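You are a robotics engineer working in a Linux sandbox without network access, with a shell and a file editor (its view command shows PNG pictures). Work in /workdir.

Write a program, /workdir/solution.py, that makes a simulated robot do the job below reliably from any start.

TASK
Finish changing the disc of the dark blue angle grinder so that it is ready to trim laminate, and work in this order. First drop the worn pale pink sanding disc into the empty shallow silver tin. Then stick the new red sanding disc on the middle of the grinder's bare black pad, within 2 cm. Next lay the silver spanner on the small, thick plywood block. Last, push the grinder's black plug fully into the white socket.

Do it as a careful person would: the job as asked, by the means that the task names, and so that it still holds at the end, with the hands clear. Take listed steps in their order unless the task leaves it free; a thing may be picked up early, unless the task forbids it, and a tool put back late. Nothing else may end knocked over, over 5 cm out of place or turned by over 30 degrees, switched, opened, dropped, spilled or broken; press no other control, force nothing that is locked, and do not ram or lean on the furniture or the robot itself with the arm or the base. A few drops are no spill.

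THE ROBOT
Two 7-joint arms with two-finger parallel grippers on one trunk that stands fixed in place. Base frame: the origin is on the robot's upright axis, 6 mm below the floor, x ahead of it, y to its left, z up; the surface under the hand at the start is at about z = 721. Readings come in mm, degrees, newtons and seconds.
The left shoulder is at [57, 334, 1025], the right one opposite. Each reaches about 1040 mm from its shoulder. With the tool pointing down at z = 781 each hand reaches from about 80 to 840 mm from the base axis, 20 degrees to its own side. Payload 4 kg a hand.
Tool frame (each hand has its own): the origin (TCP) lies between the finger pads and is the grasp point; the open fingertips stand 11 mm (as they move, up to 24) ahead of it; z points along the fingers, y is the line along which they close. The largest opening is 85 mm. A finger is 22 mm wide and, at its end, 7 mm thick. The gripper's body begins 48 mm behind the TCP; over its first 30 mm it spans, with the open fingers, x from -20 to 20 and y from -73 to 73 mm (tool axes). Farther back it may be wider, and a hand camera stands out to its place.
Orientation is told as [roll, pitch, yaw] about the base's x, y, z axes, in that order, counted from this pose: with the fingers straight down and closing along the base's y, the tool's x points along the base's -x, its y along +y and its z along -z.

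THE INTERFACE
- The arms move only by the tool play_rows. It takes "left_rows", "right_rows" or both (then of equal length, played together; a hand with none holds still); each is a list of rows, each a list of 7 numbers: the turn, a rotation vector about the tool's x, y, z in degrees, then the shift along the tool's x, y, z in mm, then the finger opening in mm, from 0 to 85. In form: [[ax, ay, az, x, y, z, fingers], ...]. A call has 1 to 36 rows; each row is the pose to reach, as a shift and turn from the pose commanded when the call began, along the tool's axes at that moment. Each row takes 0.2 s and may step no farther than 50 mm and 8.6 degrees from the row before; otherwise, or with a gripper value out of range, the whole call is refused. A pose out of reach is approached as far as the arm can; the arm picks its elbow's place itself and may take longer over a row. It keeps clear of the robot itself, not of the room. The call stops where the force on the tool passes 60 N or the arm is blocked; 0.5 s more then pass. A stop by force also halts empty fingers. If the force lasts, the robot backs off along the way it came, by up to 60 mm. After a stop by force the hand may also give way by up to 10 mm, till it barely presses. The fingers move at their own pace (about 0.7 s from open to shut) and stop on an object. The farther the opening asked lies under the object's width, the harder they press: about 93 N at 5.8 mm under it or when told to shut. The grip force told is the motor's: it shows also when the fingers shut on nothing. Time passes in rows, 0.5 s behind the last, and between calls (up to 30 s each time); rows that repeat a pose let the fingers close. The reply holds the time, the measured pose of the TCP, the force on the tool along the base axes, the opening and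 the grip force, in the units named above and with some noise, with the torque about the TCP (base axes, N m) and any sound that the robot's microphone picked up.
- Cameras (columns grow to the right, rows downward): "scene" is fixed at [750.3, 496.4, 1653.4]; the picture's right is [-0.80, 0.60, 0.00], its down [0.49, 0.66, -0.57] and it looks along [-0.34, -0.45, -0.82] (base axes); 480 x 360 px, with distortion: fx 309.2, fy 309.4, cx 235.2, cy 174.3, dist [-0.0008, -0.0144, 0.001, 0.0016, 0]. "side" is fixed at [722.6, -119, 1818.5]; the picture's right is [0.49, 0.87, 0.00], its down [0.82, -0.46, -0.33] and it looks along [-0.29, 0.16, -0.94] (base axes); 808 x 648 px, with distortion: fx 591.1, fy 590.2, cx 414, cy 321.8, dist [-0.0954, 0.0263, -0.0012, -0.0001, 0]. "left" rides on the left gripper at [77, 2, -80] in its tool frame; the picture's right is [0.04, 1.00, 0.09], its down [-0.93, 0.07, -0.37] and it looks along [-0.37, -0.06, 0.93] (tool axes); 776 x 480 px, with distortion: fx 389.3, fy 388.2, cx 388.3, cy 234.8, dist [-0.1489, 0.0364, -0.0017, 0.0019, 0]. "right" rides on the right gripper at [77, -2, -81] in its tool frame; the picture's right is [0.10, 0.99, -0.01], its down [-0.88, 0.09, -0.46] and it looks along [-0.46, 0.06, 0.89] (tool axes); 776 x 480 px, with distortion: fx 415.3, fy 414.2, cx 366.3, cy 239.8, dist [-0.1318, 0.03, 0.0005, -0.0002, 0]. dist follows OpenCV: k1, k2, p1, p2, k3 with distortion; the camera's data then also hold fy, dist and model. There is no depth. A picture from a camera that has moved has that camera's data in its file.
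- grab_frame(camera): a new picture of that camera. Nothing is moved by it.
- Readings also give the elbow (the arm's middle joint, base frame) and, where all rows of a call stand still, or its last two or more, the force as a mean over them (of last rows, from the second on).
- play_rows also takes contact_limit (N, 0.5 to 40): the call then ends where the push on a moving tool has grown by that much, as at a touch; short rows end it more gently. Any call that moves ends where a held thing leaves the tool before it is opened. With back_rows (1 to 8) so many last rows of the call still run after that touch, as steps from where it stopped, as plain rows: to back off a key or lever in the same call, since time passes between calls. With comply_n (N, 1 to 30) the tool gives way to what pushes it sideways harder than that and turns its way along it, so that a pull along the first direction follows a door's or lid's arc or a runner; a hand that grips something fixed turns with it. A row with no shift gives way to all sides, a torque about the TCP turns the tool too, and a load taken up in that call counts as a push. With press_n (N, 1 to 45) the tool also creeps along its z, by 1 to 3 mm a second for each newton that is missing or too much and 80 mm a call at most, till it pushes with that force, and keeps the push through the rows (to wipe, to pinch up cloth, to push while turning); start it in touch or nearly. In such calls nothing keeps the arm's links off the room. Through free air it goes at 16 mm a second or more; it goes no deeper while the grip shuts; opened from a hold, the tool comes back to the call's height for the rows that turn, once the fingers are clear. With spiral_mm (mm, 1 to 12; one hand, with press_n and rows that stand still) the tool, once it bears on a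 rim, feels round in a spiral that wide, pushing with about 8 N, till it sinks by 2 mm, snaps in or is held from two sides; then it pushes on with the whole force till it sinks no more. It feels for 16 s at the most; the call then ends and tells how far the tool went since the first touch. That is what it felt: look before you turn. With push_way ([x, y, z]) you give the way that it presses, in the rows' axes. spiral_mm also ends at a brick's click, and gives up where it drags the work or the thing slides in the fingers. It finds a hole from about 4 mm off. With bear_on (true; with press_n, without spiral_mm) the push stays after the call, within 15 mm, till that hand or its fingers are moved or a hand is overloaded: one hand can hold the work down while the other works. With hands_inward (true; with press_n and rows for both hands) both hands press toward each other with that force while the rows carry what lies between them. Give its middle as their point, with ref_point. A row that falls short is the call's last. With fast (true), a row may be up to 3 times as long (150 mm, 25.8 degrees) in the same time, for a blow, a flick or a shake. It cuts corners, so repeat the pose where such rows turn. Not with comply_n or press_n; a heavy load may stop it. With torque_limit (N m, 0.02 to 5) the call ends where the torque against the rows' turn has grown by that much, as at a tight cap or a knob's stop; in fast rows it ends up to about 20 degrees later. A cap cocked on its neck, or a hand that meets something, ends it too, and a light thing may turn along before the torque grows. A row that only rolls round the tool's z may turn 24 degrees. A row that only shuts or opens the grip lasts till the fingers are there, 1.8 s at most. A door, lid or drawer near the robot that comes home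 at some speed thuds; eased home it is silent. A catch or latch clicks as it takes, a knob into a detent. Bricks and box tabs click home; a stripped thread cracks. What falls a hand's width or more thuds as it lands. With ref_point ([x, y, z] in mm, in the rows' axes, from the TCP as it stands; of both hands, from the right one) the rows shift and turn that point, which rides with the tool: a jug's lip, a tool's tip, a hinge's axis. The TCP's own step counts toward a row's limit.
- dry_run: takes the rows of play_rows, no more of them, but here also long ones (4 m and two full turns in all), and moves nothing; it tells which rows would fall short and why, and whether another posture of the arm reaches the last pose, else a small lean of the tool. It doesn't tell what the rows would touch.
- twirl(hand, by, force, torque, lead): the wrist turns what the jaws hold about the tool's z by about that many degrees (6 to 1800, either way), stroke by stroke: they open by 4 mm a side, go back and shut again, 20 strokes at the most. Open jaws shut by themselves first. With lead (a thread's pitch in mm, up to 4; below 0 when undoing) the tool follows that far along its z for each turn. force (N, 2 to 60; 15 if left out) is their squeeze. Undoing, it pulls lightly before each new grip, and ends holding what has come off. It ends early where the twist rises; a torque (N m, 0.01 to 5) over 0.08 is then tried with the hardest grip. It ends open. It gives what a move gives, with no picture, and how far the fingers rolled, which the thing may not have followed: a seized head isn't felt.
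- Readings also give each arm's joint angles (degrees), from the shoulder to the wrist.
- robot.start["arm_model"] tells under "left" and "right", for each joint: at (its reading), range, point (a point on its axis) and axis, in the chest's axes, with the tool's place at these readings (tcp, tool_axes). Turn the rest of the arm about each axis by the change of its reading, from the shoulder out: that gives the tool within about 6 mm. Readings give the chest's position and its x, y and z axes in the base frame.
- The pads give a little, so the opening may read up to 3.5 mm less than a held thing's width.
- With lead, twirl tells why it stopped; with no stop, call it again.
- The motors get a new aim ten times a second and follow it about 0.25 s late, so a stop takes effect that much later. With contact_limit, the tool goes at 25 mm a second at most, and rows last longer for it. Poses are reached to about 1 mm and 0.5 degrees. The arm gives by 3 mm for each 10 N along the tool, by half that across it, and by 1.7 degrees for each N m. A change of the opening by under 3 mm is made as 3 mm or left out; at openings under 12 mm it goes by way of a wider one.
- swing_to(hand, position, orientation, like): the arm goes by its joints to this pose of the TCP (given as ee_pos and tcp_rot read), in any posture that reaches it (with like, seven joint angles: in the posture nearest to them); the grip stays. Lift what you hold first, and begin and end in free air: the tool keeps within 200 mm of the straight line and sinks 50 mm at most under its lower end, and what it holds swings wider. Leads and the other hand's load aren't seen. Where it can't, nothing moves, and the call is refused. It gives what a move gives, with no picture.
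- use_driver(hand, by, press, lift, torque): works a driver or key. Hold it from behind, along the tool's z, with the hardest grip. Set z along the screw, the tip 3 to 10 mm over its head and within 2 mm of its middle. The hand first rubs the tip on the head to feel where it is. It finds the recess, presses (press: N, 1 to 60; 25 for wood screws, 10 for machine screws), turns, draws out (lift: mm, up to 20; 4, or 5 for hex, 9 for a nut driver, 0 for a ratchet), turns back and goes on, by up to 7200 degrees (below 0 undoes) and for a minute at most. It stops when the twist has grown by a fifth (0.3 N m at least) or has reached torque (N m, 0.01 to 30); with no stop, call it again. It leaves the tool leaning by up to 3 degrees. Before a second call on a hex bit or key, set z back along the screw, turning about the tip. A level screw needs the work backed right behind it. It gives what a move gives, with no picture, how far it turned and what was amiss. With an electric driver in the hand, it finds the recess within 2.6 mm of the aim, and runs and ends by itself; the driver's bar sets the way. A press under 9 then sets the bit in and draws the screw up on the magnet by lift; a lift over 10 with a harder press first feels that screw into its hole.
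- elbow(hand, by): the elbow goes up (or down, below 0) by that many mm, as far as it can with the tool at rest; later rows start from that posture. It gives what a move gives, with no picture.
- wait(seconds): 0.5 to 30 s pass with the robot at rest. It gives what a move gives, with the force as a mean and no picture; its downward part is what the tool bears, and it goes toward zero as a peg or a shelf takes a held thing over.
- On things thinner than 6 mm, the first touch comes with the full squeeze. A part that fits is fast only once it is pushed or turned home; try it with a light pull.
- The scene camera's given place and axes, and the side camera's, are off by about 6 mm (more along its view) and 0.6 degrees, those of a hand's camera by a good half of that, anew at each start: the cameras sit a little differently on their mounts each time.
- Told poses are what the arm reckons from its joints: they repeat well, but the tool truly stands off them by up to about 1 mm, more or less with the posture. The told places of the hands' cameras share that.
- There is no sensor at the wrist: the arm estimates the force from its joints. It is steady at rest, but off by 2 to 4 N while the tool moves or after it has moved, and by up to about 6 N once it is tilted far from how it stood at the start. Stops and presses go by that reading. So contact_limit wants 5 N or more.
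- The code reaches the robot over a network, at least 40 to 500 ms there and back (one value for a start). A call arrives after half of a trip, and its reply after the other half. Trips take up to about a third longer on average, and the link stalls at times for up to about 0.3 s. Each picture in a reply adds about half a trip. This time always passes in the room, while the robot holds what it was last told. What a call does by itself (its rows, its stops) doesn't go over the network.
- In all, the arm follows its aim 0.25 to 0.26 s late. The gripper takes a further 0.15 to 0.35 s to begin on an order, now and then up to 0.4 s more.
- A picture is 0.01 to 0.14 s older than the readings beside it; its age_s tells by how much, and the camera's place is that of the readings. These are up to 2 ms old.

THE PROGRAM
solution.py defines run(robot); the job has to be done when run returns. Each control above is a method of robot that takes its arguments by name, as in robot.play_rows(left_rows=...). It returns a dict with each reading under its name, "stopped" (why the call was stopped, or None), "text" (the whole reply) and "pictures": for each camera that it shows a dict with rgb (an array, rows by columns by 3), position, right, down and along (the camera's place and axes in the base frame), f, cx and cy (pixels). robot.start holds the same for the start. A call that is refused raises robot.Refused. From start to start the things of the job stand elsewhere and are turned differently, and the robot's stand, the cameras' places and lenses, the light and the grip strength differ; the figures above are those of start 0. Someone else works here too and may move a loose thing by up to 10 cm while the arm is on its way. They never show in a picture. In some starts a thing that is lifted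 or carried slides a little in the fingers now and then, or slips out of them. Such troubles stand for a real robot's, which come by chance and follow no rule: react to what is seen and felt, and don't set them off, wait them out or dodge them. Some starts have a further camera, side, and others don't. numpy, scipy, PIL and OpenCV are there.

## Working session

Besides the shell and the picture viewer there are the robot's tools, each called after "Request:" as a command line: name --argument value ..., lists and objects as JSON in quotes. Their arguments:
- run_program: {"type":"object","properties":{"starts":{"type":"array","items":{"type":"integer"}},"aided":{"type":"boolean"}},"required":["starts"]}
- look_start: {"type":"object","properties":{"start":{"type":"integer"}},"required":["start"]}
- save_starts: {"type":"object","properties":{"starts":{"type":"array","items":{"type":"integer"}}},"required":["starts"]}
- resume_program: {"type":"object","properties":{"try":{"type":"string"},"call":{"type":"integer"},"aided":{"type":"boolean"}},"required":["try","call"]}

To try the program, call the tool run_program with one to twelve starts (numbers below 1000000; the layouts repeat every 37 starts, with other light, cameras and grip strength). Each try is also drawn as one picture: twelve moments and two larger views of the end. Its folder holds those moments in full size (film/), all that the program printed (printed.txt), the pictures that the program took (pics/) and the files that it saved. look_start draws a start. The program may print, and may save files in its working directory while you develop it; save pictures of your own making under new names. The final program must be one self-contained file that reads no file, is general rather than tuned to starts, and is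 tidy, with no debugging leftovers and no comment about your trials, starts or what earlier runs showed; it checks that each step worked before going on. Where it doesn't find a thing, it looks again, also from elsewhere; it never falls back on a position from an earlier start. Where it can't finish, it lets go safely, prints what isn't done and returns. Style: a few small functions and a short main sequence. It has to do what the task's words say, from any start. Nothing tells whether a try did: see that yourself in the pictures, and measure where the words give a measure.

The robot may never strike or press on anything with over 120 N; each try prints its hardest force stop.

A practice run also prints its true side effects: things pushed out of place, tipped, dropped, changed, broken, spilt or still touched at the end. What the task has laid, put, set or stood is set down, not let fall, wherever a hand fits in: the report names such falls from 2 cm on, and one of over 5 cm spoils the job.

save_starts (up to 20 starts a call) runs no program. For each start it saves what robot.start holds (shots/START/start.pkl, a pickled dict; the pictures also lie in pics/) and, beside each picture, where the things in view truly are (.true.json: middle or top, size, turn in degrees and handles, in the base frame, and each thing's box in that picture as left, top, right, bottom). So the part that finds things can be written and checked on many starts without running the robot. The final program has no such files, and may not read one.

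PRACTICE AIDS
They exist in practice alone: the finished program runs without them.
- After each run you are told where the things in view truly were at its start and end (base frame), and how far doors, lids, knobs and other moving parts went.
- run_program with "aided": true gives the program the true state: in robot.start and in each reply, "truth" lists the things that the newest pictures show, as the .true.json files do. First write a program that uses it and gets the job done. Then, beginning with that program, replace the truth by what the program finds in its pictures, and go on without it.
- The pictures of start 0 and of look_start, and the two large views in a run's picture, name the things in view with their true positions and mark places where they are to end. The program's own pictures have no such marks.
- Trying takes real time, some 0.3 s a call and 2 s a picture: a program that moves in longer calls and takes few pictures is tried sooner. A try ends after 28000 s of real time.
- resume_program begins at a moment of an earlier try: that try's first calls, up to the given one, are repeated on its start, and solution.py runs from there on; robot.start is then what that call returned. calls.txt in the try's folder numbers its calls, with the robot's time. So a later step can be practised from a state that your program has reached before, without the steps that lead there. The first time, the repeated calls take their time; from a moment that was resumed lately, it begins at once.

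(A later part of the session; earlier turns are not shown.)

```bash
cd /workdir && wc -l src/*.py && cat src/f_steps.py
```

```text
  268 src/a_arm.py
  101 src/b_view.py
  175 src/c_find.py
   95 src/d_plug.py
  177 src/e_shop.py
  423 src/f_steps.py
 1239 total


# ---------------------------------------------------------------- handling

HOVER = 18.0    # from this height the fingertips feel their way down, mm
DRAW = 14.0     # how much deeper the second hold on a disc is, mm


def edge_on(arm, place, way, pitch):
    """The pose with the fingers one above the other, pointing along a bearing and down by pitch."""
    return pose_at(place, way + 90 * arm.side, 90 - pitch, way)


def downward(arm, place, *yaws, rolls=(0, -10, 10, -20, 20)):
    """Poses that stand the fingertips on a place, either way round, upright or leaning, each with its cost."""
    for yaw, half_turn, pitch, roll in itertools.product(yaws, (0, 180), range(-48, 49, 12), rolls):
        axes = turn(UP * (yaw + half_turn)) @ turn([roll, 0, 0]) @ turn([0, pitch, 0]) @ FINGERS_DOWN
        tips = place + np.abs(axes[2]) @ [11, arm.width / 2 + 6, 0] * UP
        pose = by_point(pose_from(tips, axes, arm.side * 130))
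        yield 1.5 * abs(pitch) + 2.5 * abs(roll) + abs(pose[5] - arm.pose[5]) / 40, pose


def hovering(choices, extra=0):
    return [(cost + extra, [shifted(pose, 90 * UP), shifted(pose, HOVER * UP)]) for cost, pose in choices]


def land(arm, low):
    """Feel for the surface under a hovering pose."""
    touched = arm.touch(low) or arm.touch(shifted(low, -(HOVER + 12) * UP))
    log("land", touched, round(low[2] - HOVER - arm.pose[2], 1))
    if not touched or abs(low[2] - HOVER - arm.pose[2]) > 10:
        raise Trouble("the fingers did not land where they should")


def reach_over(shop, arm, place, shift, *yaws, **limits):
    """Bring the shut fingertips above a place from which they are to move on by shift; give the three poses."""
    arm.grip(0)
    return shop.travel(arm, [(cost, [shifted(pose, 60 * UP), pose, shifted(pose, shift)])
                             for cost, pose in downward(arm, place, *yaws)], **limits)


def centred(thing, arm):
    """A thing in the tool's frame, once the fingers have shut on it."""
    load = thing.into_tool(arm.pose)
    return load._replace(place=load.place * [1, 0, 1])


def grasp(arm, load, least, most):
    arm.grip(0)
    if not least < arm.width < most:
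        raise Trouble(f"the fingers missed the {load.kind.name}")
    arm.load, arm.taken_at = load, arm.pose


def release(shop, arm, opening):
    shop.things[arm.load.kind] = arm.load.from_tool(arm.pose)
    arm.load = None
    arm.grip(opening)


# ------------------------------------------------------------------- discs

def take_disc(shop, arm, kind):
    """Pinch the disc where it overhangs, tipping it up about its far edge; draw it out and take a deeper hold."""
    def plan(disc):
        under = [post for post in shop.obstacles(arm, kind) if abs(post[3] - disc.place[2]) < 10]
        for way, pitch in itertools.product(range(-80, 91, 10), (5, 10, 14)):
            edge = disc.place - disc.radius * heading(way)
            depth = min(14, gaps(edge + np.outer([-11, 0, 11], heading(way + 90)), under).min() - 1.5)
            if depth > 5:
                rise = (2 * disc.radius - depth) * np.sin(np.radians(pitch)) + 2
                pinch = by_point(edge_on(arm, edge + depth * heading(way), way, pitch), [0, arm.side * rise, TIP])
                before = shifted(pinch, -45 * heading(way))
                yield 12 * (14 - depth) + 3 * pitch, [shifted(before, 110 * UP), before, pinch, shifted(pinch, 60 * UP)]

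    _, before, pinch, lifted = shop.approach(arm, kind, plan, 45)
    disc, way = shop.things[kind], unit((pinch - before)[:3])
    arm.opening = opening = 2 * (by_point(pinch, -TIP * UP)[2] - disc.place[2]) + 20
    arm.go(before)
    arm.go(pinch, step=8)
    far_edge = (disc.place + disc.radius * way - pinch[:3]) @ axes_of(pinch)[:, 2]
    load = disc._replace(place=(far_edge - disc.radius) * UP, axes=turn([90, 0, 0]))
    grasp(arm, load, 0.4, 5)
    arm.go(shifted(pinch, -DRAW * way), step=5)
    release(shop, arm, opening - 8)
    arm.go(pinch, step=5)
    grasp(arm, load._replace(place=load.place - DRAW * UP), 0.4, 5)
    arm.go(lifted, step=12)


def drop_disc(shop, arm):
    """Stand the disc steeply in the tin, near its far wall, and let it fall flat."""
    def plan(tin):
        for way, pitch in itertools.product(range(-75, 76, 15), (60, 50)):
            edge = np.r_[tin.place[:2], shop.bench + 17] + (tin.radius - 20) * heading(way)
            pose = by_point(edge_on(arm, edge, way, pitch), arm.load.place + arm.load.radius * UP)
            yield abs(way) / 10 + 2 * (60 - pitch), [shifted(pose, 65 * UP), pose]

    above, low = shop.approach(arm, TIN, plan)
    if arm.touch(low) or not has_stayed(shop.things[TIN], [shop.look(arm)]):
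        arm.go(above)
        if apart(shop.things[TIN], shop.inspect(arm, TIN)) > 5:
            raise Trouble("the tin has been moved")
        above, low = shop.travel(arm, plan(shop.things[TIN]))
        arm.touch(low)
    release(shop, arm, 40)
    arm.go(above)


def in_tin(shop, arm, disc):
    return apart(disc, shop.things[TIN]) < 130 and disc.place[2] < shop.bench + 35 and apart(disc, shop.recheck(arm, TIN)) < 35


def lay_disc(shop, arm):
    """Set the disc's far edge on the pad, lower its near edge and draw the fingers out."""
    radius = arm.load.radius

    def plan(pad):
        for way, pitch in itertools.product(range(-70, 51, 10), (25, 32, 40)):
            far = pad.place + (radius - 2) * heading(way)
            landed = by_point(edge_on(arm, far + 6 * UP, way, pitch), arm.load.place + radius * UP)
            lowered = by_point(edge_on(arm, far - 2 * radius * heading(way) + 12 * UP, way, pitch), [0, arm.side * 7, 13])
            yield abs(way + 10) / 4 + pitch - 25, [shifted(landed, 70 * UP), landed, lowered, shifted(lowered, -30 * heading(way))]

    above, landed, lowered, out = shop.approach(arm, PAD, plan)
    arm.go(shifted(landed, 12 * UP), step=20)
    arm.go(landed, step=4)
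    release(shop, arm, 14)
    arm.touch(lowered)
    arm.go(at_height(out, arm.pose[2] + 1), shifted(out, 100 * UP))


def on_pad(shop, arm, disc):
    pad = shop.things[PAD]
    log("on pad", (disc.place - pad.place).round(1))
    return apart(disc, pad) < pad.radius and abs(disc.place[2] - pad.place[2]) < 12


def nudge_disc(shop, arm):
    """Push the disc's overhanging edge in with the shut fingertips, stopping just short of the pad."""
    disc, pad = shop.things[NEW], shop.things[PAD]
    way = bearing(pad.place - disc.place)
    above, start, end = reach_over(shop, arm, disc.place - (disc.radius + 26) * heading(way) - 9 * UP,
                                   (apart(disc, pad) + 13) * heading(way), way, but=(NEW, PAD))
    arm.go(start, step=12)
    arm.touch(end, 8)
    arm.go(start, above, step=12)


def centre_disc(shop, arm):
    with contextlib.suppress(NoWay):
        for _ in range(3):
            if apart(shop.things[NEW], shop.things[PAD]) > 8:
                nudge_disc(shop, arm)
                shop.inspect(arm, NEW)
    if apart(shop.things[NEW], shop.things[PAD]) > 19:
        raise Trouble("the disc is not in the middle of the pad")


def press_disc(shop, arm):
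    """Press the disc's middle firmly onto the pad with the shut fingertips."""
    arm.grip(0)
    above, low = shop.travel(arm, hovering(downward(arm, shop.things[NEW].place, 0, 60, 120)))
    land(arm, low)
    arm.go(shifted(arm.pose, 1.5 * UP))
    arm.press(35, 10)
    log("pressed", arm.pose - low)
    arm.go(above)


# ----------------------------------------------------------------- spanner

def room(shop, arm, points):
    """How far points beside the spanner are from all that stands higher than it."""
    return gaps(points, [post for post in shop.obstacles(arm) if post[3] > shop.things[SPANNER].place[2] + 3]).min(-1)


def spanner_pushes(shop, arm):
    """Pushes at the spanner's middle, near an end or endways: how much nearer and more in the open
    each would leave it, its bearing, its length and where it starts."""
    def merit(middle):
        beside, *overhead = room(shop, arm, middle + np.outer([0, 120, 200, 280], UP + 0.5 * unit(arm.pivots[1] - middle)))
        return 3 * min(beside, 50) + 1.5 * min(*overhead, 90) - np.linalg.norm(middle[:2])

    spanner, spots = shop.things[SPANNER], np.linspace(-75, 75, 7)
    line = spanner.place + np.outer(spots, spanner.axes[:, 0])
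    for (lever, aslant), far in itertools.product([(0, 0), (0, 180), *itertools.product((0, -55, 55), (90, -90))], (45, 80)):
        way = bearing(spanner.axes[:, 0]) + aslant
        start = spanner.place + spanner.scale * (lever * spanner.axes[:, 0] - (30 if aslant % 180 else 106) * heading(way))
        moved = line + np.outer((3000 + lever * spots) / (3000 + lever ** 2), far * heading(way))
        before, after = room(shop, arm, [line, moved])
        gain = merit(moved[3]) - merit(line[3])
        if gain > -20 and room(shop, arm, start) > 16 and (after > np.minimum(before - 5, 15)).all():
            yield gain, way, far + 10, start


def push_spanner(shop, arm):
    """Push the spanner to a better place with the shut fingertips; tell whether there was a way."""
    shop.spanner_budget += 50
    for gain, way, far, start in sorted(spanner_pushes(shop, arm), key=lambda push: -push[0]):
        with contextlib.suppress(NoWay):
            above, low, _ = reach_over(shop, arm, start + (HOVER - SPANNER.height) * UP, far * heading(way), way, way + 90,
                                       budget=shop.spanner_budget + gain - 30)
            log("push", np.round(start), (far * heading(way)).round(), "gain", round(gain))
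            land(arm, low)
            arm.go(shifted(arm.pose, 1.5 * UP))
            arm.touch(shifted(arm.pose, far * heading(way)), 8)
            arm.go(at_height(arm.pose, above[2]))
            return True
    return False


def take_spanner(shop, arm, kind):
    """Feel for the bench with the fingers astride the shank, then shut them."""
    def plan(spanner):
        for along in (0, -25, 25, -45, 45):
            spot = spanner.place + along * spanner.axes[:, 0] - SPANNER.height * UP
            if room(shop, arm, spot) > 28:
                yield from hovering(downward(arm, spot, bearing(spanner.axes[:, 0]), rolls=(0, -3, 3)), abs(along))

    above, low = shop.approach(arm, kind, plan, 32, shop.spanner_budget)
    land(arm, low)
    grasp(arm, centred(shop.things[kind], arm), 2, 24)
    arm.go(above, step=15)


def lay_spanner(shop, arm):
    """Set the spanner down on the middle of the block, if possible level and along it."""
    def holds(block):
        for aslant, roll, pitch in itertools.product(range(0, 360, 15), (0, -12, 12, -24, 24), (0, -7, 7)):
            axes = block.axes @ turn([0, 0, aslant]) @ turn([roll, pitch, 0]) @ arm.load.axes.T
            pose = pose_from(block.place + (SPANNER.height + abs(pitch) / 2) * UP, axes, arm.side * 130)
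            cost = abs(wrap(aslant, 180)) / 3 + 2 * abs(roll) + 4 * abs(pitch) + abs(pose[5] - arm.pose[5]) / 15
            yield cost, by_point(pose, arm.load.place)

    above, low = shop.approach(arm, BLOCK, lambda block: hovering(holds(block)))
    land(arm, low)
    arm.go(shifted(arm.pose, 1.5 * UP))
    release(shop, arm, 35)
    arm.go(above)


def on_block(shop, arm, spanner):
    if apart(spanner, shop.things[BLOCK]) > 130 or spanner.place[2] < shop.bench + 12:
        return False
    block = shop.recheck(arm, BLOCK)
    log("on block", ((spanner.place - block.place) @ block.axes).round(1))
    return (np.abs((spanner.place - block.place) @ block.axes[:, :2]) < np.multiply([40, 25], block.scale)).all()


# -------------------------------------------------------------------- plug

def over_socket(socket, load, pose):
    """Tool poses that hold the plug's pins just above the holes, each with how far it twists the cord."""
    for flip in (1, -1):
        axes = socket.axes * [flip, flip, 1] @ load.axes.T
        over = by_point(pose_from(socket.place + (30 * load.scale + 7) * UP, axes, pose[5]), load.place)
        yield abs(over[5] - pose[5]), over


def take_plug(shop, arm, kind):
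    """Grip the plug across its width, in such a way that the arm can also bring it upright over the socket."""
    def plan(plug):
        for half_turn, pitch, roll in itertools.product((0, 180), (0, -15, 15, -30, 30, -45, 45), (0, -12, 12, -24, 24)):
            axes = plug.axes @ turn([0, roll, 0]) @ turn([pitch, 0, 0]) @ turn([0, 0, 90 + half_turn]) @ FINGERS_DOWN
            tips = plug.place + (11 * abs(heading(pitch)[1]) - 7 * plug.scale) / heading(pitch)[0] * -axes[:, 2]
            pose = by_point(pose_from(tips, axes, arm.side * 130))
            back = shifted(pose, -45 * axes[:, 2])
            for twist, over in over_socket(shop.things[SOCKET], plug.into_tool(pose), pose):
                cost = abs(pitch) + 2 * abs(roll) + twist / 4 + np.linalg.norm(pose[3:5]) / 2
                yield cost, [shifted(back, 70 * UP), back, pose, at_height(pose, shop.bench + 170), shifted(over, 60 * UP), over]

    shop.inspect(arm, SOCKET)
    _, back, pose, lifted, _, _ = shop.approach(arm, kind, plan, 50 * shop.scale)
    arm.go(back, step=20)
    arm.touch(pose)
    plug = shop.things[kind]
    grasp(arm, centred(plug, arm), 29 * plug.scale, 41 * plug.scale)
    arm.go(lifted, step=15)


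def insert(arm, over):
    """Feel the pins into the holes and push till the plug is home; tell whether they went in."""
    arm.go(over, step=10)
    arm.go(over)
    replies = [arm.press(15, 5, spiral_mm=7)]
    log("spiral", (arm.pose - over)[:3].round(1))
    if replies[0]["stopped"] or over[2] - arm.pose[2] > 11:
        replies.append(arm.press(45, 12))
    log("press", (arm.pose - over)[:3].round(1))
    if over[2] - arm.pose[2] < 17:
        arm.go(at_height(arm.pose, over[2]), step=10)
        return False
    if not any(reply.get("heard") for reply in replies):
        arm.play([shifted(arm.pose, -3 * UP)] * 4)
        log("TROUBLE", "no snap")
    arm.press(2, 4)
    return True


def push_plug(shop, arm):
    """Insert the plug as it is held, or else tipped either way, since it may have turned between the fingers."""
    above, over = shop.travel(arm, [(twist, [shifted(over, 40 * UP), over])
                                    for twist, over in over_socket(shop.things[SOCKET], arm.load, arm.pose)])
    log("in hand", shop.look(arm) and 0, arm.load.from_tool(arm.pose).place.round(1))
    pins = arm.load.place - 30 * arm.load.axes[:, 2]
    for tilt in (0, 9, -9):
        tipped = pose_from(by_point(over, -pins)[:3], axes_of(over) @ turn([0, tilt, 0]), over[5])
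        if insert(arm, by_point(tipped, pins)):
            release(shop, arm, 60)
            return arm.go(shifted(above, 40 * UP))
    arm.go(above)
    put_back(shop, arm)
    raise Trouble("the pins did not find the holes")


def in_socket(shop, arm, plug):
    off = plug.place - shop.things[SOCKET].place
    log("in socket", off.round(1), plug.axes[:, 2].round(2))
    return np.linalg.norm(off[:2]) < 5 and off[2] < 11 * plug.scale + 7


# ----------------------------------------------------------------- the job

def put_back(shop, arm):
    """Set the load down where it was taken."""
    pose = arm.taken_at
    if np.abs(at_height(arm.pose - pose, 0)).max() > 5:
        shop.travel(arm, [(0, [shifted(pose, 70 * UP)])])
    arm.touch(pose)
    release(shop, arm, arm.width + 20)
    away = by_point(pose, 45 * UP)
    arm.haven = shifted(away, 70 * UP)
    arm.go(away, arm.haven, step=15)


def back_off(shop, arm):
    """After trouble: note a lost load, free the fingers and return to free air."""
    if arm.load:
        arm.grip(0)
        if arm.width < 0.4:
            release(shop, arm, 45)
    else:
        arm.grip(np.clip(arm.width + 5, 45, WIDE))
    if arm.haven is not None:
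        arm.go(arm.haven, step=15)


def recover(shop, arm, kind, trouble):
    """Get ready for another try; give the arm that is to make it."""
    back_off(shop, arm)
    if not isinstance(trouble, NoWay):
        return arm
    if arm.load:
        put_back(shop, arm)
    return arm if kind is SPANNER and push_spanner(shop, arm) else shop.other(arm)


def bring(shop, arm, kind, take, put, arrived):
    """Take a thing and put it in its place, till it is seen there; give the arm that saw it."""
    why = None
    for tries_left in range(8, -1, -1):
        try:
            if why:
                arm, why = recover(shop, arm, kind, why), None
            if not arm.load:
                shop.park(shop.other(arm))
                if arrived(shop, arm, shop.inspect(arm, kind)):
                    return arm
                if not tries_left:
                    break
                take(shop, arm, kind)
            put(shop, arm)
        except (Trouble, shop.robot.Refused) as trouble:
            why = trouble
            log("TROUBLE", kind.name, why)
    back_off(shop, arm)
    raise Trouble(why or f"the {kind.name} did not get there")


def bin_worn_disc(shop):
    far = np.linalg.norm((shop.things[TIN].place - shop.left.pivots[1])[:2]) > 820
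    bring(shop, shop.right if far else shop.left, WORN, take_disc, drop_disc, in_tin)


def fit_new_disc(shop):
    arm = bring(shop, shop.left, NEW, take_disc, lay_disc, on_pad)
    centre_disc(shop, arm)
    press_disc(shop, arm)


def put_spanner_away(shop):
    shop.park(shop.left)
    bring(shop, shop.left, SPANNER, take_spanner, lay_spanner, on_block)


def plug_in(shop):
    bring(shop, shop.right, PLUG, take_plug, push_plug, in_socket)


def stand_clear(shop):
    for arm in shop.arms:
        with contextlib.suppress(Trouble, shop.robot.Refused):
            if arm.load:
                put_back(shop, arm)
            if shop.things:
                shop.park(arm)


STEPS = [("finding the things", Shop.survey), ("worn disc into the tin", bin_worn_disc),
         ("new disc onto the pad", fit_new_disc), ("spanner onto the block", put_spanner_away),
         ("plug into the socket", plug_in)]


def run(robot):
    shop = Shop(robot)
    for index, (_, step) in enumerate(STEPS):
        try:
            step(shop)
        except (Trouble, robot.Refused) as trouble:
            print(f"Not done: {', '.join(name for name, _ in STEPS[index:])} ({trouble}).")
            break
    stand_clear(shop)
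```

```bash
cd /workdir && cat src/a_arm.py src/e_shop.py
```

```text
import contextlib
import copy
import itertools
from collections import namedtuple
from dataclasses import dataclass

import cv2
import numpy as np
from scipy import ndimage, optimize, signal
from scipy.spatial.transform import Rotation

UP = np.array([0.0, 0.0, 1.0])
FINGERS_DOWN = np.diag([-1.0, 1.0, -1.0])
WIDE = 85.0     # largest opening of the fingers, mm
TIP = 24.0      # nearly shut fingertips stand this far ahead of the TCP
ELBOW_OUT = [-30, 28, -75, 85, 28, 90, 135]
AMPLE = 1500    # a budget that allows for awkward routes
BLOCKED = 1e4   # the cost of a route that cannot be taken
TRANSIT = 4     # so many legs of a route lead to above its goal


class Trouble(Exception):
    """A step did not work."""


class NoWay(Trouble):
    """An arm cannot get where it should."""


class Unseen(Trouble):
    """The pictures do not show a thing."""


# ---------------------------------------------------------------- geometry
# A pose is [x, y, z, lean_x, lean_y, yaw]: the tool points down, is turned by
# yaw about the vertical and then leaned by a level rotation vector (degrees).

def unit(v):
    return v / np.linalg.norm(v, axis=-1, keepdims=True)


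def heading(angle):
    angle = np.radians(angle)
    return np.stack([np.cos(angle), np.sin(angle), 0 * angle], -1)


def bearing(v):
    return np.degrees(np.arctan2(v[1], v[0]))


def wrap(angle, period=360):
    return (angle + period / 2) % period - period / 2


def turn(vector):
    return Rotation.from_rotvec(vector, degrees=True).as_matrix()


def turn_of(matrix):
    return Rotation.from_matrix(matrix).as_rotvec(degrees=True)


def axes_of(pose):
    return turn(pose[..., 3:] * [1, 1, 0]) @ turn(pose[..., 3:] * UP) @ FINGERS_DOWN


def pose_at(place, yaw=0.0, lean=0.0, toward=0.0):
    """The pose whose fingers lean out of the vertical toward a bearing."""
    return np.r_[place, lean * heading(toward - 90)[:2], yaw]


def pose_from(place, axes, near_yaw):
    pose = pose_at(place, 0, np.degrees(np.arccos(np.clip(-axes[2, 2], -1, 1))), bearing(axes[:, 2]))
    yaw = bearing(turn(pose[3:]).T @ axes[:, 1]) - 90
    return np.r_[pose[:5], near_yaw + wrap(yaw - near_yaw)]


def shifted(pose, by):
    return np.r_[pose[:3] + by, pose[3:]]


def at_height(pose, z):
    return np.r_[pose[:2], z, pose[3:]]


def by_point(pose, point=TIP * UP):
    """The pose that has a point of the tool, such as its fingertips, where this one has the TCP."""
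    return shifted(pose, -axes_of(pose) @ point)


def gaps(points, posts):
    """Distances from points to posts, which are upright cylinders [x, y, foot, top, radius]."""
    points, (x, y, foot, top, radius) = np.float32(points), np.float32(posts).T
    aside = np.sqrt((points[..., :1] - x) ** 2 + (points[..., 1:2] - y) ** 2) - radius
    above = np.maximum(points[..., 2:] - top, foot - points[..., 2:])
    return np.sqrt(aside.clip(0) ** 2 + above.clip(0) ** 2) + np.maximum(aside, above).clip(None, 0)


# -------------------------------------------------------------------- arms

class Arm:
    """One arm: its readings, its moves and a model that foresees them."""

    def __init__(self, robot, hand):
        self.robot, self.hand = robot, hand
        self.side = 1 if hand == "left" else -1
        model = robot.start["arm_model"][hand]
        chest, origin = np.array(robot.start["chest axes"]), np.array(robot.start["chest position"])
        self.zero, self.limits = np.array(model["at"]), np.array(model["range"]).T
        self.pivots, self.hinges = model["point"] @ chest + origin, unit(model["axis"] @ chest)
        self.zero_tcp, self.zero_axes = model["tcp"] @ chest + origin, turn(turn_of((model["tool_axes"] @ chest).T))
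        self.pose, self.opening = np.zeros(6), WIDE
        self.haven = None   # the last pose in free air
        self.load = None    # the thing held, in the tool's frame
        self.camera_error = np.zeros(6)
        self.read(robot.start)

    def read(self, reply):
        axes = Rotation.from_euler("xyz", reply[self.hand + "_tcp_rot"], degrees=True).as_matrix() @ FINGERS_DOWN
        self.pose = pose_from(reply[self.hand + "_ee_pos"], axes, self.pose[5])
        self.joints = np.array(reply[self.hand + "_joint angles"])
        self.width = reply[self.hand + "_width"]
        return reply

    def play(self, poses, **options):
        poses, axes = np.array(poses), axes_of(self.pose)
        rows = np.c_[turn_of(axes.T @ axes_of(poses)), (poses[:, :3] - self.pose[:3]) @ axes,
                     np.full(len(poses), self.opening)]
        reply = self.robot.play_rows(**{self.hand + "_rows": rows.tolist()}, **options)
        self.pose = (self.pose + poses[-1]) / 2
        return self.read(reply)

    def steps(self, poses, step):
        rows = [self.pose]
        for pose in poses:
            way = pose - rows[-1]
            count = max(np.linalg.norm(way[:3]) / step, (np.linalg.norm(way[3:5]) + abs(way[5])) / 8)
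            rows += list(np.linspace(rows[-1], pose, int(count) + 2)[1:])
        return rows[1:]

    def go(self, *poses, step=35):
        """Move through the poses in free air."""
        rows = self.steps(poses, step)
        for first in range(0, len(rows), 36):
            stop = self.play(rows[first:first + 36])["stopped"]
            if stop:
                raise Trouble(stop)

    def grip(self, opening):
        self.opening = opening
        self.play([self.pose] * 3)

    def touch(self, pose, force=6):
        """Creep toward a pose till the tool meets something; tell whether it did."""
        step = max(2, np.linalg.norm((pose - self.pose)[:3]) / 35)
        return bool(self.play(self.steps([pose], step), contact_limit=force)["stopped"])

    def press(self, force, rows, **options):
        return self.play([self.pose] * rows, press_n=force, push_way=(-UP @ axes_of(self.pose)).tolist(), **options)

    def forward(self, joints):
        """Tool places and axes, and the joints' points and axes, for rows of joint angles."""
        axes, shift, points, hinges = np.tile(np.eye(3), (len(joints), 1, 1)), 0, [], []
        for angle, pivot, hinge in zip((joints - self.zero).T, self.pivots, self.hinges):
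            points.append(axes @ pivot + shift)
            hinges.append(axes @ hinge)
            axes = axes @ turn(angle[:, None] * hinge)
            shift = points[-1] - axes @ pivot
        return axes @ self.zero_tcp + shift, axes @ self.zero_axes, np.stack(points, 1), np.stack(hinges, 1)

    def follow(self, joints, poses):
        """The least change of the joints that reaches the nearby poses, and what is left over."""
        goal = axes_of(poses)
        for _ in range(3):
            place, axes, points, hinges = self.forward(joints)
            miss = np.c_[(poses[:, :3] - place) / 300, np.radians(turn_of(goal @ axes.mT))]
            rates = np.concatenate([np.cross(hinges, place[:, None] - points) / 300, hinges], 2)
            change = rates @ np.linalg.solve(rates.mT @ rates + 1e-3 * np.eye(6), miss[..., None])
            joints = np.clip(joints + np.degrees(change[..., 0]).clip(-20, 20), *self.limits)
        return joints, points, 300 * np.linalg.norm(miss, axis=1)

    def balls(self, poses, points, loaded=False):
        """Hand, camera, forearm and load as balls: their centres at each pose, and their radii."""
        jaw = self.width / 2
        half = np.array([[6, jaw + 3, 18, 6], [-6, jaw + 3, 18, 6], [0, jaw + 6, -5, 12], [0, jaw + 16, -30, 16],
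                         [0, 45 + jaw / 4, -62 - jaw / 4, 20], [0, 8, -95, 40], [-40, 8, -97, 22], [55, 25, -150, 30]])
        balls = np.r_[half, half * [1, -1, 1, 1], [[0, 0, -145, 46], [0, 0, -200, 48], [0, 0, -255, 48], [77, 0, -90, 28]]]
        if loaded and self.load:
            balls = np.r_[balls, np.insert(self.load.outline()[0][::4], 3, 6, axis=1)]
        forearm = np.linspace(points[:, 5], points[:, 3], 4, axis=1)
        return (np.concatenate([poses[:, None, :3] + balls[:, :3] @ axes_of(poses).mT, forearm], 1),
                np.r_[balls[:, 3], [55] * 4])

    def posts(self):
        centres, radii = self.balls(self.pose[None], self.forward(self.joints[None])[2])
        return np.c_[centres[0, :, :2], centres[0, :, 2] - radii, centres[0, :, 2] + radii, radii].tolist()

    def rate(self, routes, posts, skip=0):
        """What it costs to follow each route, but for its first legs: more near posts and the joints' limits,
        BLOCKED beyond them. An upper arm that comes upright costs too, since the shoulder may flip there."""
        joints, last = np.tile(self.joints, (len(routes), 1)), self.pose
        gap = play = slant = np.inf
        for leg, goal in enumerate(routes.swapaxes(0, 1)):
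            count = int(np.abs((goal - last) / [35, 35, 35, 10, 10, 15]).max()) + 2
            for poses in np.linspace(last, goal, count):
                joints, points, miss = self.follow(joints, poses)
                if leg < skip:
                    continue
                centres, radii = self.balls(poses, points, leg <= TRANSIT)
                at_start = (20 - np.abs(poses - self.pose).max(1) / 3).clip(0) * (leg < TRANSIT)
                gap = np.minimum(gap, (gaps(centres, posts) - radii[:, None]).min(1) + at_start[:, None] - 10 * (leg < TRANSIT))
                room = np.c_[joints - self.limits[0], self.limits[1] - joints, joints[:, 3] - 8]
                play, slant = np.minimum(play, room.min(1) - miss + at_start), np.minimum(slant, np.abs(joints[:, 1]))
            last = goal
        cost = ((20 - gap).clip(0) ** 2).sum(1) / 6 + 3 * (12 - play).clip(0) + 5 * (10 - slant).clip(0)
        self.debug = gap, play  # log
        return cost + BLOCKED * ((gap.min(1) < -3) | (play < (-5 if skip else 0.5)))

    def transits(self, goal, heights, sidesteps=(0,), lanes=(580, 500, 440, 380), turns=([0, 0], [0, 1], [1, 1])):
        """Ways to get above a goal: straight, or along a lane across the bench, turning before, on or after it."""
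        for z in heights:
            start, end = (at_height(pose, max(pose[2], z)) for pose in (self.pose, goal))
            yield [start, start, end, end]
            for x, aside, lean, yaws in itertools.product(lanes, sidesteps, (1, 0), turns):
                lane = np.array([start, end]) * [0, 1, 1, lean, lean, 1] + [x, aside, 0, 0, 0, 0]
                lane[:, 5] = lane[yaws, 5]
                yield [start, *lane, end]

    def best_route(self, poses, posts, heights):
        for sidesteps in ([0], [-100, 100]):
            routes = np.array([[*transit, *poses] for transit in self.transits(poses[0], heights, sidesteps)])
            lengths = np.linalg.norm(np.diff(np.insert(routes, 0, self.pose, axis=1), axis=1), axis=2).sum(1)
            costs = self.rate(routes, posts) + (lengths - lengths.min()) / 40
            if costs.min() < BLOCKED:
                break
        self.note = "gap %.0f (%d) play %.0f" % (self.debug[0][costs.argmin()].min(), self.debug[0][costs.argmin()].argmin(), self.debug[1][costs.argmin()])  # log
        return routes[costs.argmin()], costs.min()

    def choose(self, options, posts, bench, budget):
        """Of options (cost, poses) the cheapest that can be done within the budget: the way to it, and its poses."""
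        options = list(options)
        if not options:
            raise NoWay("there is no hold for the fingers")
        costs, goals = map(np.array, zip(*options))
        drafts = np.array([[*transit, *poses] for poses in goals
                           for transit in self.transits(poses[0], [0], lanes=[540], turns=[[0, 1]])])
        hopes = costs + self.rate(drafts, posts, TRANSIT).reshape(len(goals), -1).min(1)
        best, least = None, budget
        while hopes.min() < least:
            index = hopes.argmin()
            route, cost = self.best_route(goals[index], posts, (bench + 100, bench + 180, bench + 270, 1130))
            if costs[index] + cost < least:
                best, least = route, costs[index] + cost
                note = self.note  # log
            hopes += 20 + 40 * (np.abs(goals[:, 0, 5] - goals[index, 0, 5]) < 15)
            hopes[index] = BLOCKED
        if best is None:
            raise NoWay(f"the {self.hand} arm has no free way there")
        log("choose", self.hand, best[TRANSIT].round(), "cost %.0f" % least, note)
        return np.split(best, [TRANSIT])

    def unwind(self, pose):
        """Swing to a pose in the posture with the elbow up and out."""
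        angles = Rotation.from_matrix(axes_of(pose) @ FINGERS_DOWN).as_euler("xyz", degrees=True)
        reply = self.robot.swing_to(hand=self.hand, position=pose[:3].tolist(), orientation=angles.tolist(),
                                    like=ELBOW_OUT)
        self.pose = pose
        self.read(reply)


# ----------------------------------------------------------- the workplace

class Shop:
    """The robot at its bench, and what it knows of the things there."""

    # x, y, yaw and forward lean of the left hand; the leaning views tell how deep the camera sits on its mount
    OVERVIEW = [(440, 380, 10, 0), (440, 200, 0, 0), (370, 60, 0, 0), (470, 60, 80, 0), (560, 120, 110, 22),
                (670, 230, 180, 35), (620, 350, 250, 25), (480, 440, 275, 0), (400, 500, 30, 0)]
    AREA = (570, -30), (310, 620)

    def __init__(self, robot):
        self.robot, self.things, self.stands = robot, {}, {}
        self.left, self.right = self.arms = Arm(robot, "left"), Arm(robot, "right")
        self.bench = self.scale = self.views = None
        self.spanner_budget = 90    # small at first: a push is better than an awkward hold

    def other(self, arm):
        return self.right if arm is self.left else self.left

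    def look(self, arm):
        return View(arm, self.robot.grab_frame(camera=arm.hand)["pictures"][arm.hand])

    def overview(self, z=1140):
        """Views from high above each free arm's half of the bench; the arms begin and end parked."""
        views = []
        for arm, (x, y, yaw, lean) in itertools.product(self.arms, self.OVERVIEW):
            if not arm.load:
                arm.go(pose_at([x, arm.side * y, z + lean], arm.side * yaw, lean))
                views.append(self.look(arm))
        return views

    def survey(self):
        """Find the bench and all on it; for what is not seen at first, look again from higher up."""
        for arm in self.arms:
            arm.go(at_height(arm.pose, max(arm.pose[2], 1100)))
            arm.unwind(pose_at([430, arm.side * 280, 1120]))
            arm.go(pose_at([450, arm.side * 450, 1140], arm.side * 30))
        views = self.overview()
        try:
            self.take_stock(views)
        except Unseen:
            self.take_stock(views + self.overview(1200))

    def take_stock(self, views):
        self.bench = calibrate(views, self.arms)
        for kind in (PAD, GRINDER, WORN, NEW, TIN, TUB, BOTTLE, BLOCK, SOCKET, SPANNER, PLUG):
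            area = (self.things[PAD].place, (220, 220)) if kind is GRINDER else self.AREA
            heights = self.bench + kind.height + 7.0 * np.arange(-(kind.height // 60), kind.height // 60 + 1)
            self.locate(kind, views, *area, heights, self.scale if kind in (PLUG, SPANNER, GRINDER) else None)
            self.scale = self.things[PAD].scale

    def unhidden(self, kind, views):
        """The views without the parts where tall things would hide this kind."""
        tall = [self.posts_of(other)[0] for other in self.things if other is not kind and (other.height > 50 or other is BOTTLE)]
        tall += [stand.post(self.bench) for stand in self.stands.values()]
        return [view.without(tall) for view in views] if kind.height < 30 else views

    def locate(self, kind, views, centre, reach, heights, scale):
        thing = self.things[kind] = find(kind, self.unhidden(kind, views), centre, reach, heights, scale)
        if kind in (WORN, NEW) and abs(thing.place[2] - self.bench - kind.height) < 15:
            if not any(gaps(thing.place, [under.post()]) < 8 for under in (self.things[PAD], *self.stands.values())):
                self.stands[kind] = find_stand(thing, views)
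                log("stand", self.stands[kind].place.round())
        return thing

    def posts_of(self, kind):
        """The room that a thing takes up."""
        thing, pad, foot, size = self.things[kind], self.things[PAD], self.bench, self.scale
        if kind is BOTTLE:
            return [[*thing.place[:2], foot, foot + 280 * size, 46 * size],
                    [*thing.place[:2], foot + 240 * size, foot + 285 * size, 72 * size]]
        if kind is GRINDER:
            way = size * unit((thing.place - pad.place)[:2])
            return [[*pad.place[:2] + way * along, foot, foot + 70 * size, 36 * size] for along in (70, 125, 180, 235)]
        if kind is PAD:
            carcass = [*pad.place[:2] + np.multiply(size, [-10, 290]), foot, foot + 160 * size, 195 * size]
            return [pad.post(foot), carcass]
        if kind in (BLOCK, SOCKET):
            length, width, _ = thing.scale * kind.outline[:, :3].max(0) - 20
            spots = [thing.place + thing.axes @ [x * length, y * width, 0] for x in (-1, 0, 1) for y in (-1, 1)]
            return [[x, y, foot, top, 23] for x, y, top in spots]
        if kind in (SPANNER, PLUG):
            return []
        return [thing.post(thing.place[2] if kind in (WORN, NEW) else foot)]

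    def obstacles(self, arm, *but):
        """Posts for the bench, the robot's beam, trunk and shoulders, the other arm and the things."""
        posts = [[0, 0, 0, self.bench, 2000], [-1870, 0, 0, 741, 2000], [0, 0, 0, 2000, 50],
                 [57, 334, 0, 1090, 55], [57, -334, 0, 1090, 55]]
        posts += [stand.post(self.bench) for stand in self.stands.values()]
        for kind in self.things:
            if kind not in (*but, arm.load and arm.load.kind):
                posts += self.posts_of(kind)
        return posts + self.other(arm).posts()

    def travel(self, arm, options, but=(), budget=AMPLE):
        """Go to the first pose of the best option; give its poses."""
        transit, poses = arm.choose(options, self.obstacles(arm, *but), self.bench, budget)
        arm.haven = None
        arm.go(*transit, poses[0])
        arm.haven = poses[0]
        return poses

    def park(self, arm):
        """Take an arm out of the way, and back to its usual posture."""
        place = [420, arm.side * 480, 1140]
        pose = pose_at(place, arm.side * 70)
        if np.abs(arm.pose - pose).max() > 50:
            self.travel(arm, [(abs(yaw - 70), [pose_at(place, arm.side * yaw)]) for yaw in range(-50, 311, 60)])
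            if not arm.load and (np.abs(arm.joints - ELBOW_OUT)[1:] > [40, 40, 90, 90, 90, 180]).any():
                with contextlib.suppress(self.robot.Refused):
                    arm.unwind(pose)

    def look_at(self, arm, target, way, earlier):
        """A view of the target along about this bearing, unlike the earlier views and with nothing in between."""
        def options():
            for yaw, slant, (far, swing) in itertools.product(arm.side * np.arange(-60, 301, 20), (32, 17, 47),
                                                              [(290, 0), (370, 0), (490, 0), (290, -45), (290, 45)]):
                sight = axes_of(pose_at(target, 0, slant, yaw + swing))[:, 2]
                hidden = (gaps(target - np.linspace(70, far, 12)[:, None] * sight, posts).min(1) < 20).sum()
                alike = sum(max(0, 0.5 - np.linalg.norm(sight - unit(target - view.place))) for view in earlier)
                cost = abs(wrap(yaw + swing - way)) / 2 + abs(yaw - arm.pose[5]) / 40 + abs(slant - 32) + abs(swing) / 2
                pose = pose_at(target - far * sight, yaw, slant - 27 - abs(swing) / 5 + 12 * bool(arm.load), yaw)
                yield cost + (far - 290) / 5 + 25 * hidden + 250 * alike, [by_point(pose, [77, 0, -80])]

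        if not arm.load and arm.opening < WIDE:
            arm.grip(WIDE)
        posts = self.obstacles(arm)
        self.travel(arm, options())
        return self.look(arm)

    def look_round(self, arm, target, turns):
        self.views, ways = [], bearing(target - arm.pivots[1]) + arm.side * np.array(turns)
        for way in sorted(ways, reverse=bool(arm.pose[5] > ways.mean())):
            self.views.append(self.look_at(arm, target, way, self.views))

    def whereabouts(self, arm, kind, heights, scale):
        """Where a thing may be: in its last place, else at the best matches around that in views from high above."""
        last = self.things[kind].place
        yield last
        self.park(arm)
        views = self.unhidden(kind, self.overview())
        yield from (match.place for match in search(kind, views, last, (200, 200), heights, scale) if match.support > 0.05)

    def inspect(self, arm, kind):
        """Find a thing anew, in close views from several sides."""
        levels = {WORN: range(2, 140, 9), NEW: range(2, 140, 9), SPANNER: (4, 21), PLUG: (18, 30, 42, 58)}
        heights = self.bench + self.scale * np.array(levels.get(kind, [kind.height]))
        scale = self.scale if kind is SPANNER else self.things[kind].scale
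        for place in self.whereabouts(arm, kind, heights, scale):
            with contextlib.suppress(Unseen):
                for _ in range(3):
                    self.look_round(arm, place, (0, 90, 180, 270) if kind is PLUG else (0, 70, 140))
                    thing = self.locate(kind, self.views, place, (130, 130), heights, scale)
                    if np.linalg.norm((thing.place - place)[:2]) < 50:
                        return thing
                    place = thing.place
        raise Unseen(f"the {kind.name} is not to be found")

    def recheck(self, arm, kind):
        """A thing as it is now, if the latest close views show that it has been moved."""
        return self.things[kind] if has_stayed(self.things[kind], self.views) else self.inspect(arm, kind)

    def approach(self, arm, kind, plan, opening=0, budget=AMPLE):
        """Go to where plan(thing) begins, till a look from there shows that the thing has stayed in its place."""
        moved = np.inf
        for _ in range(4):
            thing = self.things[kind]
            if not arm.load:
                arm.grip(opening)
            poses = self.travel(arm, plan(thing), [] if arm.load else [kind], budget)
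            if has_stayed(thing, [self.look(arm)]) or moved < 5:
                return poses
            moved = apart(self.inspect(arm, kind), thing)
        raise Trouble(f"the {kind.name} does not stay in its place")
```

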